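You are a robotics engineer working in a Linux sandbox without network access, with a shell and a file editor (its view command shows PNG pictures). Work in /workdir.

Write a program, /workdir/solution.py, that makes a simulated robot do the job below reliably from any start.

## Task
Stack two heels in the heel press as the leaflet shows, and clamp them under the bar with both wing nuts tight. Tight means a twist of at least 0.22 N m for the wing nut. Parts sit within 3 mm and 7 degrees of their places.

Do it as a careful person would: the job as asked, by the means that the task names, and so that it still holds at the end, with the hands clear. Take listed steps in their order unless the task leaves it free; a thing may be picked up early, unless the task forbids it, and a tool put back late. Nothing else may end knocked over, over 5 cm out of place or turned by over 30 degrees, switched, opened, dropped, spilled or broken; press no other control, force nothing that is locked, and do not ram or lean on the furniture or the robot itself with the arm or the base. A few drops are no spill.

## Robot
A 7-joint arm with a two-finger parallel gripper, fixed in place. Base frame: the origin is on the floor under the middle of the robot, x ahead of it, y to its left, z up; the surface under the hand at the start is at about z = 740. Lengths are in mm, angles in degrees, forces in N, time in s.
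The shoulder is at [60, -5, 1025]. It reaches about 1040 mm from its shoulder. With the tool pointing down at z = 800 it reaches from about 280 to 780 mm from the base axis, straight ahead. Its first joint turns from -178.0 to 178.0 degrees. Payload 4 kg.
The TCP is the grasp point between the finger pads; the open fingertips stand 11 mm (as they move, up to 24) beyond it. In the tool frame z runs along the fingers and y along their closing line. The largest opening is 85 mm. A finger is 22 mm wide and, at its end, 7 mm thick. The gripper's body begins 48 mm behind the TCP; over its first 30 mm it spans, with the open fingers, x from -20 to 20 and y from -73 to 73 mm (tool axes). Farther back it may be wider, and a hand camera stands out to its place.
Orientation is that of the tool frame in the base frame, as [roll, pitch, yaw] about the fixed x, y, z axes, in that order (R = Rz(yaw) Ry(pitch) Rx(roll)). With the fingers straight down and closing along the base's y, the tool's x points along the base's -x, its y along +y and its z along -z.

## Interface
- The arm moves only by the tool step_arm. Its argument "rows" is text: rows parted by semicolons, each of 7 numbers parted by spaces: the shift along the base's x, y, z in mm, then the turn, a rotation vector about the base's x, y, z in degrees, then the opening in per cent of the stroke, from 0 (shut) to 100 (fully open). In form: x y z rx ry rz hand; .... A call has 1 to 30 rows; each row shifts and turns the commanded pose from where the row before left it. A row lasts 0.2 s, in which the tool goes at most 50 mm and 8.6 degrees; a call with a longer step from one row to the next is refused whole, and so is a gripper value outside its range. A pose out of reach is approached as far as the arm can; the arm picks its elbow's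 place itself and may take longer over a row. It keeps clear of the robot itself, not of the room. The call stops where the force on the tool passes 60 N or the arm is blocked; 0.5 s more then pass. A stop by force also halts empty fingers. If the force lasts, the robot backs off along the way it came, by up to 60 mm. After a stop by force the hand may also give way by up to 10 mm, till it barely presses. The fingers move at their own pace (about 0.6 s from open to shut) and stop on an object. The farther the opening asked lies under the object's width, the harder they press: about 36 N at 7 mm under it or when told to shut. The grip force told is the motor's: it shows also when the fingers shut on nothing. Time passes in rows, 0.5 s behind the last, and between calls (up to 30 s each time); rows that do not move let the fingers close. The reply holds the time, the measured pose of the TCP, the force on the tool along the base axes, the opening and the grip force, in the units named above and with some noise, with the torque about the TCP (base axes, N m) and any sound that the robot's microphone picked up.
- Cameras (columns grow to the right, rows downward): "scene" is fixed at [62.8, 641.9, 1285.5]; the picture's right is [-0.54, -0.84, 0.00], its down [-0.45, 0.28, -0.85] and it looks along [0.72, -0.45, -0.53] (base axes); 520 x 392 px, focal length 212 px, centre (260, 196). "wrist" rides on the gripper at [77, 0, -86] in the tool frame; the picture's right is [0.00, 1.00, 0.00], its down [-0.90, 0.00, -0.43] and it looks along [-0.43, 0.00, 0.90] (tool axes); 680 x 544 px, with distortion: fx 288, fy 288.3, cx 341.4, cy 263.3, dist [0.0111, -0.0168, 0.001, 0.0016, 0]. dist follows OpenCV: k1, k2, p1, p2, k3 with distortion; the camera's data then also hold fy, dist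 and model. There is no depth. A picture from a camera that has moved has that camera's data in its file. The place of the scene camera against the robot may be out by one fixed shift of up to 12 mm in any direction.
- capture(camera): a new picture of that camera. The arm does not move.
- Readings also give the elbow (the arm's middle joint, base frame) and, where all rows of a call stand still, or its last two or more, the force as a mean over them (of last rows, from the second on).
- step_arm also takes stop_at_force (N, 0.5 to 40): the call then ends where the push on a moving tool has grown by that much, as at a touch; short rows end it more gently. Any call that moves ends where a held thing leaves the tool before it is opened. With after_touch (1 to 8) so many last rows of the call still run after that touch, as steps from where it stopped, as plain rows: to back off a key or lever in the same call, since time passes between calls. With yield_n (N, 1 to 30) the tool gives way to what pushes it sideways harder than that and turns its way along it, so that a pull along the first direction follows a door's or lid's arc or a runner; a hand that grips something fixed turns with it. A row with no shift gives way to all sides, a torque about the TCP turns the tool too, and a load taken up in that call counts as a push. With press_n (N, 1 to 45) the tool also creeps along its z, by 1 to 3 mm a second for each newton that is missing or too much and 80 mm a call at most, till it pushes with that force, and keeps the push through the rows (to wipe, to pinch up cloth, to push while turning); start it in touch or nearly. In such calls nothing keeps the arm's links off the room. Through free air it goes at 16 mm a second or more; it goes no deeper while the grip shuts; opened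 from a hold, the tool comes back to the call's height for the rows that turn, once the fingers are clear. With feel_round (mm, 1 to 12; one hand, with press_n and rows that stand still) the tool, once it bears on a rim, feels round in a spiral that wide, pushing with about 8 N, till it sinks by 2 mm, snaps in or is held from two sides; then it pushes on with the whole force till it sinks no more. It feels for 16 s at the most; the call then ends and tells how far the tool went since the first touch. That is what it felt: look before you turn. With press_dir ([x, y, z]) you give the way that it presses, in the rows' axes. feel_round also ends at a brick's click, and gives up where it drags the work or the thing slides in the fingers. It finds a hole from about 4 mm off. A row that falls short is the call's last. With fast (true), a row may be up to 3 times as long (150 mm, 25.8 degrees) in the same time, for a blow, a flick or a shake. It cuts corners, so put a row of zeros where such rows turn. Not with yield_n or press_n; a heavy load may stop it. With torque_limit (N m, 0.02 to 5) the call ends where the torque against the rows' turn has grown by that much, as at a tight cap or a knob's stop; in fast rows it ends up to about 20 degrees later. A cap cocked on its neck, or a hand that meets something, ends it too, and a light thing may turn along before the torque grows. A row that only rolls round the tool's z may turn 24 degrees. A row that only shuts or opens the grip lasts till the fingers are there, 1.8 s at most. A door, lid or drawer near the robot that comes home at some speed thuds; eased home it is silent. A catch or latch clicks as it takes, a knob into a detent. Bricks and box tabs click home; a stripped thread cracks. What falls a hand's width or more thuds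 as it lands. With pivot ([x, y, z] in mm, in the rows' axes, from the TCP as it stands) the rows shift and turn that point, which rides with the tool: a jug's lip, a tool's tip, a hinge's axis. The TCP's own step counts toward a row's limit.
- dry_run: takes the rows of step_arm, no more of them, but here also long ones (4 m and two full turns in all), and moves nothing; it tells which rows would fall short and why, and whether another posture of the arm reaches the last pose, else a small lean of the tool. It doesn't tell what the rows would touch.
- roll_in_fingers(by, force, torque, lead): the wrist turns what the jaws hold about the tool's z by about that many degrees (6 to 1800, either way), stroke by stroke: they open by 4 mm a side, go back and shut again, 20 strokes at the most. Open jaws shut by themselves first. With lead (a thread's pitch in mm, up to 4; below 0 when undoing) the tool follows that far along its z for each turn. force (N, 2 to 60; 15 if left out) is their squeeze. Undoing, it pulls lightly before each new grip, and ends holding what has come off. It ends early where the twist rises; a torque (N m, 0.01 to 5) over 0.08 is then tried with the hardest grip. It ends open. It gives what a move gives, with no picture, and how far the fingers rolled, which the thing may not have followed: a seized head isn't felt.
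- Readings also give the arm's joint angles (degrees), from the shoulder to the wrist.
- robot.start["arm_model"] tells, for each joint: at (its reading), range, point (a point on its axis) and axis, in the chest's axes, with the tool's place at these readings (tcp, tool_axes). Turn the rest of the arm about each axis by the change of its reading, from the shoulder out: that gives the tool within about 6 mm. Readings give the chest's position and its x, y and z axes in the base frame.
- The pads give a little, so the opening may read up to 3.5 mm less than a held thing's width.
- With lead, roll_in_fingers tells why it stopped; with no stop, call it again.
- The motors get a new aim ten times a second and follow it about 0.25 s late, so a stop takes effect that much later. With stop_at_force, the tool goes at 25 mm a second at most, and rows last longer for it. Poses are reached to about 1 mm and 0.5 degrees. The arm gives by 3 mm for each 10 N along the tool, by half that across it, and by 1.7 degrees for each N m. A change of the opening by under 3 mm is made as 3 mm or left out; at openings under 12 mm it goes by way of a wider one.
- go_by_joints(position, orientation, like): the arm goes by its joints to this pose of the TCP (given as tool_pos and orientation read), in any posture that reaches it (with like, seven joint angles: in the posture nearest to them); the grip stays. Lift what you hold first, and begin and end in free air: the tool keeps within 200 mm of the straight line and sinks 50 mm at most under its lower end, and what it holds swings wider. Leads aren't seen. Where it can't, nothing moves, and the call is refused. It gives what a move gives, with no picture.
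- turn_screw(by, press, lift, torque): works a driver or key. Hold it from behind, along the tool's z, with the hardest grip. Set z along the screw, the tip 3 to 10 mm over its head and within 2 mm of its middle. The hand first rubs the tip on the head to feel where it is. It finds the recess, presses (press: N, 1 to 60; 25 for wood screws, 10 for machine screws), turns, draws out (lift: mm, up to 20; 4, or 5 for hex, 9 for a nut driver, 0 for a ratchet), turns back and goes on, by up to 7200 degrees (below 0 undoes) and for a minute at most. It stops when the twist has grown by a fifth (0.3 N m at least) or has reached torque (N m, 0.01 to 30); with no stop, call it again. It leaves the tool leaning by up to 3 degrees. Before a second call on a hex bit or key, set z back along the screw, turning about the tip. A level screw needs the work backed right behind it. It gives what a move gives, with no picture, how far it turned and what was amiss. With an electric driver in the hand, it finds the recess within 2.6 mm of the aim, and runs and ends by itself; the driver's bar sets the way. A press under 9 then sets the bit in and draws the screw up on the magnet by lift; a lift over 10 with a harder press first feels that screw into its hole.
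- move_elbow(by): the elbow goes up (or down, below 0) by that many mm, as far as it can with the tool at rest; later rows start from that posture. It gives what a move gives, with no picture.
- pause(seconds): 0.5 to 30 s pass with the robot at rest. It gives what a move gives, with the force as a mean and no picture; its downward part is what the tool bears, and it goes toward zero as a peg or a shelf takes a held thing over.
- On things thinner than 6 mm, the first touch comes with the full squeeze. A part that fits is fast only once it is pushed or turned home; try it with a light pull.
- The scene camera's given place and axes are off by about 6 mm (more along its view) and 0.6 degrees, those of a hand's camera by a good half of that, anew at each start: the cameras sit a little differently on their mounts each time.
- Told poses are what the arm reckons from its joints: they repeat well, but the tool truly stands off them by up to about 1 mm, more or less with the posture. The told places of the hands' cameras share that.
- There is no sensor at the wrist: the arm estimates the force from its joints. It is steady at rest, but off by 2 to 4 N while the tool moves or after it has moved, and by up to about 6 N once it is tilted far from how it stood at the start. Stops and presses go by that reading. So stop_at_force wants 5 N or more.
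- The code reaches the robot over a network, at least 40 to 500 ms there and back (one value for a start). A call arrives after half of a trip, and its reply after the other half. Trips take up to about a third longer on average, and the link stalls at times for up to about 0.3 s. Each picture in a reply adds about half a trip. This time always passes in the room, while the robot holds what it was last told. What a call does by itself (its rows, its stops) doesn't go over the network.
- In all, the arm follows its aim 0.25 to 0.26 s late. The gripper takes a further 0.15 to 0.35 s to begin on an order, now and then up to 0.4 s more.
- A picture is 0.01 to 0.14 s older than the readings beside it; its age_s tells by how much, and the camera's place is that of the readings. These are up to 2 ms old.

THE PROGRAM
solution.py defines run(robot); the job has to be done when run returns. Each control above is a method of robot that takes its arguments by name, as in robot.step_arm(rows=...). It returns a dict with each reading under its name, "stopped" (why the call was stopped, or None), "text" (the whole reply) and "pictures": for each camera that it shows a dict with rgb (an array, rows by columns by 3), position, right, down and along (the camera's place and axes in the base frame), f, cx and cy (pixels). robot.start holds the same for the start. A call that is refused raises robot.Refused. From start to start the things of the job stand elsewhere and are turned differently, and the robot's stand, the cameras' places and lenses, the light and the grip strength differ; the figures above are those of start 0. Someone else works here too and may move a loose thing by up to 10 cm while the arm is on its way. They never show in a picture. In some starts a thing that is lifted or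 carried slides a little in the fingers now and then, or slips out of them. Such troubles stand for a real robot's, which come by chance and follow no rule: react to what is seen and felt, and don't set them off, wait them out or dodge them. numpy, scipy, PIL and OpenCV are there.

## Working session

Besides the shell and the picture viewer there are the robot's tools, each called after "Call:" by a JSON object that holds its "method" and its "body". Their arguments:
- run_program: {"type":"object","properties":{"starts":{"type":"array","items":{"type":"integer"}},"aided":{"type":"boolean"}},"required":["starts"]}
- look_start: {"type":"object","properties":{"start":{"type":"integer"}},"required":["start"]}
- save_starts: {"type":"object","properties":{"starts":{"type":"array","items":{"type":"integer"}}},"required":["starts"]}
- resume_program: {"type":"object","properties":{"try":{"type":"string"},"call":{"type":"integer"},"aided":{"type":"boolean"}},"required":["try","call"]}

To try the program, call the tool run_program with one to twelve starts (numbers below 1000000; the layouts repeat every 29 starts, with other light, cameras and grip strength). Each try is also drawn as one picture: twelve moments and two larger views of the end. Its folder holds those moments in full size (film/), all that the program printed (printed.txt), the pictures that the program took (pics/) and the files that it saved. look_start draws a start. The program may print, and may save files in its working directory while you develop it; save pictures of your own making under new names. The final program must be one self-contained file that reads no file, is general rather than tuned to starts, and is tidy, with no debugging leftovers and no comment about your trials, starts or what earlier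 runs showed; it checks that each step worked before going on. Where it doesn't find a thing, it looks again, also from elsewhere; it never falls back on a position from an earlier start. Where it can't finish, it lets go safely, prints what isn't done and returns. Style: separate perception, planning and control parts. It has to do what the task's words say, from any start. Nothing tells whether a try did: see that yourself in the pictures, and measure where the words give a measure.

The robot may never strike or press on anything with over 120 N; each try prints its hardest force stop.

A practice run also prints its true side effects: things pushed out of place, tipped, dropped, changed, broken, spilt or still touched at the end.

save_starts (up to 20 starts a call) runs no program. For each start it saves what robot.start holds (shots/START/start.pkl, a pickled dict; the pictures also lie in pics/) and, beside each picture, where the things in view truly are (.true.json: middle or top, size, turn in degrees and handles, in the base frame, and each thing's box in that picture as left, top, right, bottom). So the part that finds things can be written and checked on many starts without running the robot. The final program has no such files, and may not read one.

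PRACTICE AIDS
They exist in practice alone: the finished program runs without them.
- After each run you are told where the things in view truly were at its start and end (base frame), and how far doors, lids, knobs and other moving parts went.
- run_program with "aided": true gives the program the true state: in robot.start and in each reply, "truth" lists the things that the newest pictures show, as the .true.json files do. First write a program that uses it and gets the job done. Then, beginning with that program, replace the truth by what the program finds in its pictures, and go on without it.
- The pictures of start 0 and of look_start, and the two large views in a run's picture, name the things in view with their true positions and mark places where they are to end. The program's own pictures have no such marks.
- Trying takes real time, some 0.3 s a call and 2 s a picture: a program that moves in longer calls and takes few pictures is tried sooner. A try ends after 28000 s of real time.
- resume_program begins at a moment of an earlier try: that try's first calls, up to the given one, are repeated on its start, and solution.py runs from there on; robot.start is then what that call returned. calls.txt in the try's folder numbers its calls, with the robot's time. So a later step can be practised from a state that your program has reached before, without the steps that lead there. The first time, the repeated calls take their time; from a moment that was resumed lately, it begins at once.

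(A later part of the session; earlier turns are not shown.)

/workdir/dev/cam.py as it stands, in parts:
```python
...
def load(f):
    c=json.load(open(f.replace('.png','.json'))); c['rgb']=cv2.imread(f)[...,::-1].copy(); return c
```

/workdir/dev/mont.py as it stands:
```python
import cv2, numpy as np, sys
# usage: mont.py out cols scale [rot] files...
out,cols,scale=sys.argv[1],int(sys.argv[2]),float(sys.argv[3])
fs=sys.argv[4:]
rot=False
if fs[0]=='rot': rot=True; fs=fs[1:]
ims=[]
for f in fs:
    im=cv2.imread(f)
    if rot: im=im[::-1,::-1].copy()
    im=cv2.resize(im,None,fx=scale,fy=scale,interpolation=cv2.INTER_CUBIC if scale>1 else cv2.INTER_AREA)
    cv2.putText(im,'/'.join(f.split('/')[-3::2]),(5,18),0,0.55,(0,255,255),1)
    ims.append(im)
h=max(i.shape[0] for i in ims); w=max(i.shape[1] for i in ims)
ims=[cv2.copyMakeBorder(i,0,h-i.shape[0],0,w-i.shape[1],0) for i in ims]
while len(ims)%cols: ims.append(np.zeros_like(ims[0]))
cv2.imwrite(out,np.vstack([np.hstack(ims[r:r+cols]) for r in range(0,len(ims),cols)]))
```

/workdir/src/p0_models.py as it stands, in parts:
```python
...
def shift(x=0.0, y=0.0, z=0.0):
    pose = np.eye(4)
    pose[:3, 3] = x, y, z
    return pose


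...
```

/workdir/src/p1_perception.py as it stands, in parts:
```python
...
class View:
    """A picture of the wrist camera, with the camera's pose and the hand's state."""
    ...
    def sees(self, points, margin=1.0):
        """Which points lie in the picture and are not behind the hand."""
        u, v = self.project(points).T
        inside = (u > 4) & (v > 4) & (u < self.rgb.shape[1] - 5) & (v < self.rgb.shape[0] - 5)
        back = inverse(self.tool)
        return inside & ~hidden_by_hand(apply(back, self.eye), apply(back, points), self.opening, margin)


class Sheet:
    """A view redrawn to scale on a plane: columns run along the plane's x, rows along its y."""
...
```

Call:
{"method": "run_program", "body": {"starts": [1,2,3,5,6,8,10,13]}}

```text
start 1: the program ran to its end; ended at 41 s after 21 calls; force stops 0; side effects: none; picture: runs/006_start1/film.png
truly, at the start (base frame, mm): largest heel lift middle [394.0, 771.0, 744.0], turned -16.0 degrees; large heel lift middle [649.0, 20.0, 744.0], turned 80.0 degrees; medium heel lift middle [449.0, 674.0, 744.0], turned -27.0 degrees; small heel lift middle [733.0, 55.0, 744.0], turned -38.0 degrees; rubber heel tip middle [191.0, 548.0, 744.0], turned 26.0 degrees; largest heel lift middle [730.0, 205.0, 744.0], turned -42.0 degrees; large heel lift middle [348.0, 271.0, 744.0], turned 171.0 degrees; medium heel lift middle [495.0, 123.0, 744.0], turned 55.0 degrees; small heel lift middle [304.0, 509.0, 744.0], turned 94.0 degrees; rubber heel tip middle [668.0, 152.0, 744.0], turned 58.0 degrees; press bar middle [459.0, 268.0, 746.0], turned 134.0 degrees; wing nut middle [475.0, 553.0, 748.0], turned -52.0 degrees; wing nut middle [364.0, 410.0, 748.0], turned 164.0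 degrees
truly, at the end (base frame, mm): largest heel lift middle [394.0, 771.0, 744.0], turned -16.0 degrees; large heel lift middle [649.0, 20.0, 744.0], turned 80.0 degrees; medium heel lift middle [449.0, 674.0, 744.0], turned -27.0 degrees; small heel lift middle [733.0, 55.0, 744.0], turned -38.0 degrees; rubber heel tip middle [191.0, 548.0, 744.0], turned 26.0 degrees; largest heel lift middle [730.0, 205.0, 744.0], turned -42.0 degrees; large heel lift middle [348.0, 271.0, 744.0], turned 171.0 degrees; medium heel lift middle [495.0, 123.0, 744.0], turned 55.0 degrees; small heel lift middle [304.0, 509.0, 744.0], turned 94.0 degrees; rubber heel tip middle [668.0, 152.0, 744.0], turned 58.0 degrees; press bar middle [459.0, 268.0, 746.0], turned 134.0 degrees; wing nut middle [475.0, 553.0, 748.0], turned -52.0 degrees; wing nut middle [364.0, 410.0, 748.0], turned 164.0 degrees; heel leaflet middle [732.0, 550.0, 873.0], turned -54.0 degrees
False [518. 371. 756.] 45 [ 21.4  46.3 -34.   74.6  26.4  66.8 137.7]

start 2: the program ran to its end; ended at 35 s after 21 calls; force stops 0; side effects: none; picture: runs/006_start2/film.png
truly, at the start (base frame, mm): largest heel lift middle [316.0, 514.0, 744.0], turned -70.0 degrees; large heel lift middle [547.0, 168.0, 744.0], turned 21.0 degrees; medium heel lift middle [283.0, 621.0, 744.0], turned 11.0 degrees; small heel lift middle [480.0, 96.0, 744.0], turned -176.0 degrees; rubber heel tip middle [194.0, 486.0, 744.0], turned -90.0 degrees; largest heel lift middle [725.0, 166.0, 744.0], turned -22.0 degrees; large heel lift middle [211.0, 718.0, 744.0], turned 162.0 degrees; medium heel lift middle [334.0, 262.0, 744.0], turned 169.0 degrees; small heel lift middle [67.0, 545.0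, 744.0], turned 10.0 degrees; rubber heel tip middle [686.0, 53.0, 744.0], turned 142.0 degrees; press bar middle [355.0, 337.0, 746.0], turned -45.0 degrees; wing nut middle [567.0, 347.0, 748.0], turned 143.0 degrees; wing nut middle [501.0, 464.0, 748.0], turned -150.0 degrees; marking pen middle [-104.0, 688.0, 821.0], turned 135.0 degrees
truly, at the end (base frame, mm): largest heel lift middle [316.0, 514.0, 744.0], turned -70.0 degrees; large heel lift middle [547.0, 168.0, 744.0], turned 21.0 degrees; medium heel lift middle [283.0, 621.0, 744.0], turned 11.0 degrees; small heel lift middle [480.0, 96.0, 744.0], turned -176.0 degrees; rubber heel tip middle [194.0, 486.0, 744.0], turned -90.0 degrees; largest heel lift middle [725.0, 166.0, 744.0], turned -22.0 degrees; large heel lift middle [211.0, 718.0, 744.0], turned 162.0 degrees; medium heel lift middle [334.0, 262.0, 744.0], turned 169.0 degrees; small heel lift middle [67.0, 545.0, 744.0], turned 10.0 degrees; rubber heel tip middle [686.0, 53.0, 744.0], turned 142.0 degrees; press bar middle [355.0, 337.0, 746.0], turned -45.0 degrees; wing nut middle [567.0, 347.0, 748.0], turned 143.0 degrees; wing nut middle [501.0, 464.0, 748.0], turned -150.0 degrees; heel leaflet middle [665.0, 494.0, 873.0], turned -44.0 degrees
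True [451. 370. 756.] 45 [ 22.3  40.7 -35.8  87.1  26.   60.4 130.9]

start 3: the program ran to its end; ended at 37 s after 21 calls; force stops 0; side effects: none; picture: runs/006_start3/film.png
truly, at the start (base frame, mm): largest heel lift middle [498.0, 337.0, 744.0], turned 72.0 degrees; large heel lift middle [435.0, -140.0, 744.0], turned -24.0 degrees; medium heel lift middle [621.0, 250.0, 744.0], turned 141.0 degrees; small heel lift middle [514.0, -373.0, 744.0], turned 42.0 degrees; rubber heel tip middle [488.0, 231.0, 744.0], turned 141.0 degrees; largest heel lift middle [603.0, -337.0, 744.0], turned -119.0 degrees; large heel lift middle [532.0, 155.0, 744.0], turned 2.0 degrees; medium heel lift middle [436.0, -398.0, 744.0], turned 81.0 degrees; small heel lift middle [427.0, -62.0, 744.0], turned -102.0 degrees; rubber heel tip middle [582.0, -451.0, 744.0], turned 157.0 degrees; press bar middle [670.0, -101.0, 746.0], turned 90.0 degrees; wing nut middle [608.0, 168.0, 748.0], turned -139.0 degrees; wing nut middle [460.0, 7.0, 748.0], turned -14.0 degrees
truly, at the end (base frame, mm): largest heel lift middle [498.0, 337.0, 744.0], turned 72.0 degrees; large heel lift middle [435.0, -140.0, 744.0], turned -24.0 degrees; medium heel lift middle [621.0, 250.0, 744.0], turned 141.0 degrees; small heel lift middle [514.0, -373.0, 744.0], turned 42.0 degrees; rubber heel tip middle [488.0, 231.0, 744.0], turned 141.0 degrees; largest heel lift middle [603.0, -337.0, 744.0], turned -119.0 degrees; large heel lift middle [532.0, 155.0, 744.0], turned 2.0 degrees; medium heel lift middle [436.0, -398.0, 744.0], turned 81.0 degrees; small heel lift middle [427.0, -62.0, 744.0], turned -102.0 degrees; rubber heel tip middle [582.0, -451.0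, 744.0], turned 157.0 degrees; press bar middle [670.0, -101.0, 746.0], turned 90.0 degrees; wing nut middle [608.0, 168.0, 748.0], turned -139.0 degrees; wing nut middle [460.0, 7.0, 748.0], turned -14.0 degrees; heel leaflet middle [836.0, -115.0, 873.0], turned -85.0 degrees
False [577. -48. 756.] 0 [-27.3  38.4 -35.2  91.   24.7  58.5 135. ]

start 5: the program ran to its end; ended at 33 s after 21 calls; force stops 0; side effects: none; picture: runs/006_start5/film.png
truly, at the start (base frame, mm): largest heel lift middle [509.0, 99.0, 744.0], turned -74.0 degrees; large heel lift middle [718.0, -68.0, 744.0], turned -176.0 degrees; medium heel lift middle [655.0, 342.0, 744.0], turned 151.0 degrees; small heel lift middle [520.0, -126.0, 744.0], turned -95.0 degrees; rubber heel tip middle [467.0, 216.0, 744.0], turned -176.0 degrees; largest heel lift middle [684.0, -281.0, 744.0], turned -112.0 degrees; large heel lift middle [687.0, 185.0, 744.0], turned -175.0 degrees; medium heel lift middle [735.0, -371.0, 744.0], turned -105.0 degrees; small heel lift middle [796.0, 216.0, 744.0], turned 83.0 degrees; rubber heel tip middle [555.0, -255.0, 744.0], turned 101.0 degrees; press bar middle [430.0, 1.0, 746.0], turned -94.0 degrees; wing nut middle [748.0, 26.0, 748.0], turned 83.0 degrees; wing nut middle [526.0, -55.0, 748.0], turned -42.0 degrees
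truly, at the end (base frame, mm): largest heel lift middle [509.0, 99.0, 744.0], turned -74.0 degrees; large heel lift middle [718.0, -68.0, 744.0], turned -176.0 degrees; medium heel lift middle [655.0, 342.0, 744.0], turned 151.0 degrees; small heel lift middle [520.0, -126.0, 744.0], turned -95.0 degrees; rubber heel tip middle [467.0, 216.0, 744.0], turned -176.0 degrees; largest heel lift middle [684.0, -281.0, 744.0], turned -112.0 degrees; large heel lift middle [687.0, 185.0, 744.0], turned -175.0 degrees; medium heel lift middle [735.0, -371.0, 744.0], turned -105.0 degrees; small heel lift middle [796.0, 216.0, 744.0], turned 83.0 degrees; rubber heel tip middle [555.0, -255.0, 744.0], turned 101.0 degrees; press bar middle [430.0, 1.0, 746.0], turned -94.0 degrees; wing nut middle [748.0, 26.0, 748.0], turned 83.0 degrees; wing nut middle [526.0, -55.0, 748.0], turned -42.0 degrees; heel leaflet middle [891.0, -58.0, 873.0], turned -85.0 degrees
False [631. -44. 756.] 0 [-22.8  44.3 -33.6  78.8  25.5  64.4 135.9]

start 6: the program ran to its end; ended at 36 s after 21 calls; force stops 0; side effects: none; picture: runs/006_start6/film.png
truly, at the start (base frame, mm): largest heel lift middle [697.0, 206.0, 744.0], turned -93.0 degrees; large heel lift middle [752.0, -236.0, 744.0], turned 35.0 degrees; medium heel lift middle [574.0, 372.0, 744.0], turned -20.0 degrees; small heel lift middle [648.0, -197.0, 744.0], turned 97.0 degrees; rubber heel tip middle [703.0, 295.0, 744.0], turned 58.0 degrees; largest heel lift middle [651.0, -295.0, 744.0], turned -111.0 degrees; large heel lift middle [825.0, 211.0, 744.0], turned 71.0 degrees; medium heel lift middle [557.0, -359.0, 744.0], turned -5.0 degrees; small heel lift middle [615.0, 262.0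, 744.0], turned 173.0 degrees; rubber heel tip middle [756.0, -324.0, 744.0], turned 11.0 degrees; press bar middle [541.0, 23.0, 746.0], turned 84.0 degrees; wing nut middle [493.0, 201.0, 748.0], turned 153.0 degrees; wing nut middle [749.0, 48.0, 748.0], turned 93.0 degrees
truly, at the end (base frame, mm): largest heel lift middle [697.0, 206.0, 744.0], turned -93.0 degrees; large heel lift middle [752.0, -236.0, 744.0], turned 35.0 degrees; medium heel lift middle [574.0, 372.0, 744.0], turned -20.0 degrees; small heel lift middle [648.0, -197.0, 744.0], turned 97.0 degrees; rubber heel tip middle [703.0, 295.0, 744.0], turned 58.0 degrees; largest heel lift middle [651.0, -295.0, 744.0], turned -111.0 degrees; large heel lift middle [825.0, 211.0, 744.0], turned 71.0 degrees; medium heel lift middle [557.0, -359.0, 744.0], turned -5.0 degrees; small heel lift middle [615.0, 262.0, 744.0], turned 173.0 degrees; rubber heel tip middle [756.0, -324.0, 744.0], turned 11.0 degrees; press bar middle [541.0, 23.0, 746.0], turned 84.0 degrees; wing nut middle [493.0, 201.0, 748.0], turned 153.0 degrees; wing nut middle [749.0, 48.0, 748.0], turned 93.0 degrees; heel leaflet middle [955.0, -78.0, 873.0], turned -97.0 degrees
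False [685.   2. 756.] 0 [-14.2  50.3 -31.5  65.4  25.4  70.5 134.1]

start 8: the program ran to its end; ended at 40 s after 21 calls; force stops 0; side effects: none; picture: runs/006_start8/film.png
truly, at the start (base frame, mm): largest heel lift middle [426.0, 263.0, 744.0], turned -110.0 degrees; large heel lift middle [450.0, -172.0, 744.0], turned 87.0 degrees; medium heel lift middle [356.0, 408.0, 744.0], turned -104.0 degrees; small heel lift middle [612.0, -33.0, 744.0], turned 92.0 degrees; rubber heel tip middle [505.0, 304.0, 744.0], turned 84.0 degrees; largest heel lift middle [577.0, -190.0, 744.0], turned -88.0 degrees; large heel lift middle [542.0, 470.0, 744.0], turned 55.0 degrees; medium heel lift middle [510.0, -92.0, 744.0], turned 117.0 degrees; small heel lift middle [473.0, 376.0, 744.0], turned -169.0 degrees; rubber heel tip middle [681.0, -286.0, 744.0], turned 71.0 degrees; press bar middle [414.0, 56.0, 746.0], turned -87.0 degrees; wing nut middle [578.0, 385.0, 748.0], turned -175.0 degrees; wing nut middle [502.0, -286.0, 748.0], turned 88.0 degrees
truly, at the end (base frame, mm): largest heel lift middle [426.0, 263.0, 744.0], turned -110.0 degrees; large heel lift middle [450.0, -172.0, 744.0], turned 87.0 degrees; medium heel lift middle [356.0, 408.0, 744.0], turned -104.0 degrees; small heel lift middle [612.0, -33.0, 744.0], turned 92.0 degrees; rubber heel tip middle [505.0, 304.0, 744.0], turned 84.0 degrees; largest heel lift middle [577.0, -190.0, 744.0], turned -88.0 degrees; large heel lift middle [542.0, 470.0, 744.0], turned 55.0 degrees; medium heel lift middle [510.0, -92.0, 744.0], turned 117.0 degrees; small heel lift middle [473.0, 376.0, 744.0], turned -169.0 degrees; rubber heel tip middle [681.0, -286.0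, 744.0], turned 71.0 degrees; press bar middle [414.0, 56.0, 746.0], turned -87.0 degrees; wing nut middle [578.0, 385.0, 748.0], turned -175.0 degrees; wing nut middle [502.0, -286.0, 748.0], turned 88.0 degrees; heel leaflet middle [792.0, 58.0, 873.0], turned -79.0 degrees
False [527. 100. 756.] 0 [-10.6  34.3 -35.7  98.7  23.8  54.9 115.8]

start 10: the program ran to its end; ended at 35 s after 21 calls; force stops 0; side effects: none; picture: runs/006_start10/film.png
truly, at the start (base frame, mm): largest heel lift middle [559.0, 391.0, 744.0], turned 24.0 degrees; large heel lift middle [718.0, -45.0, 744.0], turned -130.0 degrees; medium heel lift middle [480.0, 439.0, 744.0], turned 80.0 degrees; small heel lift middle [651.0, 304.0, 744.0], turned -50.0 degrees; rubber heel tip middle [348.0, 237.0, 744.0], turned 145.0 degrees; largest heel lift middle [800.0, -2.0, 744.0], turned -19.0 degrees; large heel lift middle [614.0, 536.0, 744.0], turned -40.0 degrees; medium heel lift middle [612.0, -37.0, 744.0], turned 38.0 degrees; small heel lift middle [327.0, 504.0, 744.0], turned 92.0 degrees; rubber heel tip middle [743.0, -138.0, 744.0], turned -114.0 degrees; press bar middle [492.0, 130.0, 746.0], turned -28.0 degrees; wing nut middle [396.0, 343.0, 748.0], turned -177.0 degrees; wing nut middle [742.0, 121.0, 748.0], turned 66.0 degrees; marking pen middle [37.0, 547.0, 821.0], turned 135.0 degrees; right jig template middle [160.0, 677.0, 769.0], turned 45.0 degrees
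truly, at the end (base frame, mm): largest heel lift middle [559.0, 391.0, 744.0], turned 24.0 degrees; large heel lift middle [718.0, -45.0, 744.0], turned -130.0 degrees; medium heel lift middle [480.0, 439.0, 744.0], turned 80.0 degrees; small heel lift middle [651.0, 304.0, 744.0], turned -50.0 degrees; rubber heel tip middle [348.0, 237.0, 744.0], turned 145.0 degrees; largest heel lift middle [800.0, -2.0, 744.0], turned -19.0 degrees; large heel lift middle [614.0, 536.0, 744.0], turned -40.0 degrees; medium heel lift middle [612.0, -37.0, 744.0], turned 38.0 degrees; small heel lift middle [327.0, 504.0, 744.0], turned 92.0 degrees; rubber heel tip middle [743.0, -138.0, 744.0], turned -114.0 degrees; press bar middle [492.0, 130.0, 746.0], turned -28.0 degrees; wing nut middle [396.0, 343.0, 748.0], turned -177.0 degrees; wing nut middle [742.0, 121.0, 748.0], turned 66.0 degrees; heel leaflet middle [844.0, 379.0, 873.0], turned -33.0 degrees
False [626. 205. 756.] 45 [  2.2  48.  -33.3  71.1  26.2  68.1 158.9]

start 13: the program ran to its end; ended at 36 s after 21 calls; force stops 0; side effects: none; picture: runs/006_start13/film.png
truly, at the start (base frame, mm): largest heel lift middle [674.0, 155.0, 744.0], turned -84.0 degrees; large heel lift middle [587.0, -407.0, 744.0], turned -83.0 degrees; medium heel lift middle [858.0, 276.0, 744.0], turned -25.0 degrees; small heel lift middle [643.0, -305.0, 744.0], turned -141.0 degrees; rubber heel tip middle [573.0, 90.0, 744.0], turned 158.0 degrees; largest heel lift middle [732.0, -348.0, 744.0], turned -57.0 degrees; large heel lift middle [525.0, 278.0, 744.0], turned 148.0 degrees; medium heel lift middle [767.0, -191.0, 744.0], turned 177.0 degrees; small heel lift middle [567.0, 185.0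, 744.0], turned 40.0 degrees; rubber heel tip middle [490.0, -227.0, 744.0], turned 10.0 degrees; press bar middle [564.0, -212.0, 746.0], turned 95.0 degrees; wing nut middle [608.0, 319.0, 748.0], turned -20.0 degrees; wing nut middle [483.0, -315.0, 748.0], turned -179.0 degrees
truly, at the end (base frame, mm): largest heel lift middle [674.0, 155.0, 744.0], turned -84.0 degrees; large heel lift middle [587.0, -407.0, 744.0], turned -83.0 degrees; medium heel lift middle [858.0, 276.0, 744.0], turned -25.0 degrees; small heel lift middle [643.0, -305.0, 744.0], turned -141.0 degrees; rubber heel tip middle [573.0, 90.0, 744.0], turned 158.0 degrees; largest heel lift middle [732.0, -348.0, 744.0], turned -57.0 degrees; large heel lift middle [525.0, 278.0, 744.0], turned 148.0 degrees; medium heel lift middle [767.0, -191.0, 744.0], turned 177.0 degrees; small heel lift middle [567.0, 185.0, 744.0], turned 40.0 degrees; rubber heel tip middle [490.0, -227.0, 744.0], turned 10.0 degrees; press bar middle [564.0, -212.0, 746.0], turned 95.0 degrees; wing nut middle [483.0, -315.0, 748.0], turned -179.0 degrees; heel leaflet middle [956.0, -153.0, 873.0], turned -86.0 degrees
False [688. -47. 756.] 1 [-18.8  50.9 -31.3  64.1  25.   71.2 140.2]
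```

```bash
cd /workdir
F=""; for s in 1 3 5 10; do G=($(ls runs/006_start$s/pics/*wrist.png)); F="$F ${G[@]:1:4}"; done; python3 dev/mont.py /tmp/a.png 4 0.74 $F
```

```text
(no output)
```

View /tmp/a.png

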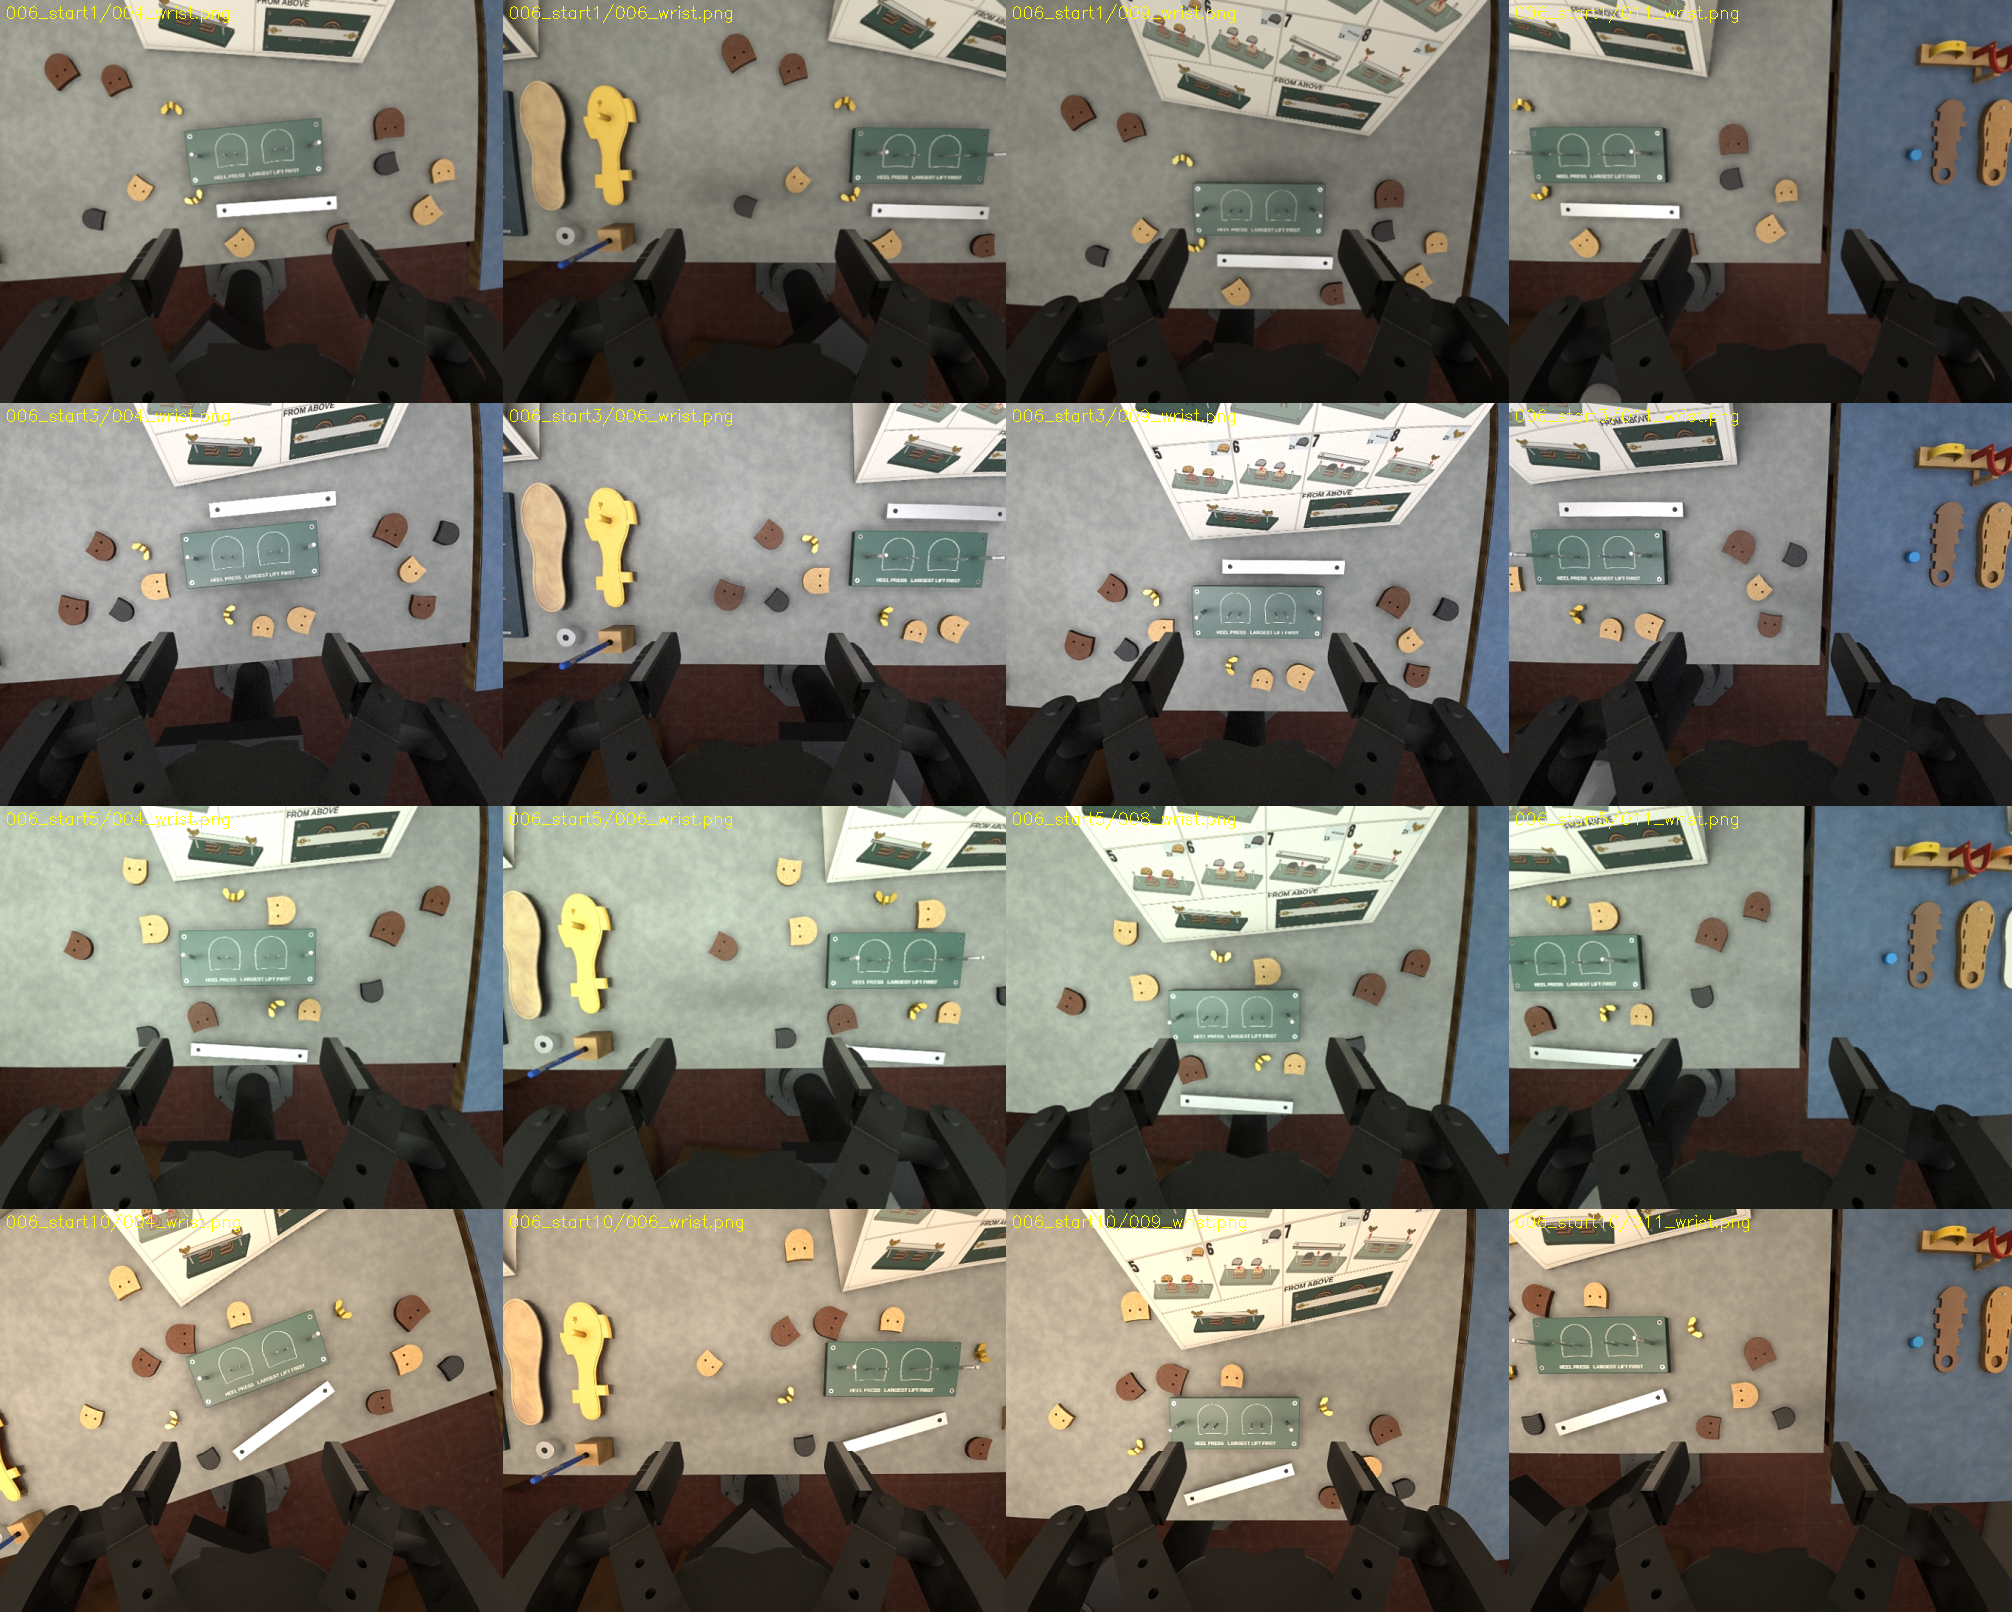

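```bash
cd /workdir; cat > dev/h.py <<'E'
import pickle,glob,json,time,sys
exec(''.join(open(f).read() for f in sorted(glob.glob('/workdir/src/p*.py'))))
np.set_printoptions(precision=2,suppress=True,linewidth=170)
def truth(i):
    t=json.load(open(f'/workdir/shots/{i}/pics/000_wrist.true.json'))['things']+json.load(open(f'/workdir/shots/{i}/pics/000_scene.true.json'))['things']
    return sorted(set((x['name'],tuple(x['centre']),x['yaw']) for x in t if any(k in x['name'] for k in ('heel','bar','nut'))))
def survey(i):
    log,P=pickle.load(open(f'/workdir/runs/006_start{i}/views.pkl','rb'))
    return [View(p,T,o,np.eye(4)) for p,T,o in log],P
def startview(i):
    d=pickle.load(open(f'/workdir/shots/{i}/start.pkl','rb'))
    T=shift(*d['tool_pos']); T[:3,:3]=Rotation.from_euler('xyz',d['orientation'],degrees=True).as_matrix()
    return View(d['pictures']['wrist'],T,85,np.eye(4))
def show(rgb,g=130): return (rgb*g).clip(0,255).astype(np.uint8)[...,::-1].copy()
SV=[1,2,3,5,6,8,10,13]
E
python3 - <<'E'
exec(open('/workdir/dev/h.py').read())
import collections
S=collections.defaultdict(list)
for i in range(20):
    vs=[startview(i)]+(survey(i)[0] if i in SV else [])
    for v in vs:
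        for n,c,yaw in truth(i):
            if 'leaf' in n: continue
            p=np.array([[c[0],c[1],749.]])
            if not v.sees(p,12)[0] or np.hypot(*(p[0,:2]-v.eye[:2]))>1.0*(v.eye[2]-749): continue
            s=Sheet(v,shift(*p[0]),7,7,1); col=s.rgb.reshape(-1,3)
            if 'nut' in n: col=col[np.argsort(col[:,2]/col[:,1])[:80]]
            k={'largest':'brown','medium':'brown','large':'tan','small':'tan'}.get(n.split()[0],n)
            r,g,b=np.median(col,0); S[k].append([(r+g+b)/3,(r-b)/(r+b),(r-g)/(r+g),(g-b)/(g+b)])
for k,v in S.items():
    print(k,len(v)); print(np.percentile(v,[0,3,50,97,100],axis=0).T)
E
```

```text
brown 137
[[0.46 0.48 0.56 0.63 0.66]
 [0.21 0.22 0.28 0.33 0.35]
 [0.15 0.16 0.19 0.21 0.22]
 [0.06 0.07 0.1  0.13 0.14]]
rubber heel tip 64
[[ 0.39  0.4   0.47  0.52  0.54]
 [-0.03 -0.02 -0.02  0.    0.07]
 [ 0.    0.    0.01  0.02  0.03]
 [-0.04 -0.03 -0.02 -0.01  0.04]]
wing nut 97
[[0.37 0.38 0.75 1.07 1.18]
 [0.01 0.1  0.47 0.62 0.66]
 [0.   0.03 0.11 0.14 0.15]
 [0.01 0.07 0.39 0.53 0.56]]
tan 143
[[0.93 1.06 1.18 1.28 1.34]
 [0.15 0.19 0.25 0.27 0.28]
 [0.01 0.04 0.1  0.11 0.11]
 [0.14 0.14 0.16 0.17 0.19]]
press bar 69
[[ 1.36  1.39  1.61  1.91  1.97]
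 [-0.12 -0.11 -0.02  0.02  0.02]
 [-0.04 -0.04  0.    0.03  0.03]
 [-0.08 -0.07 -0.02  0.    0.01]]
```

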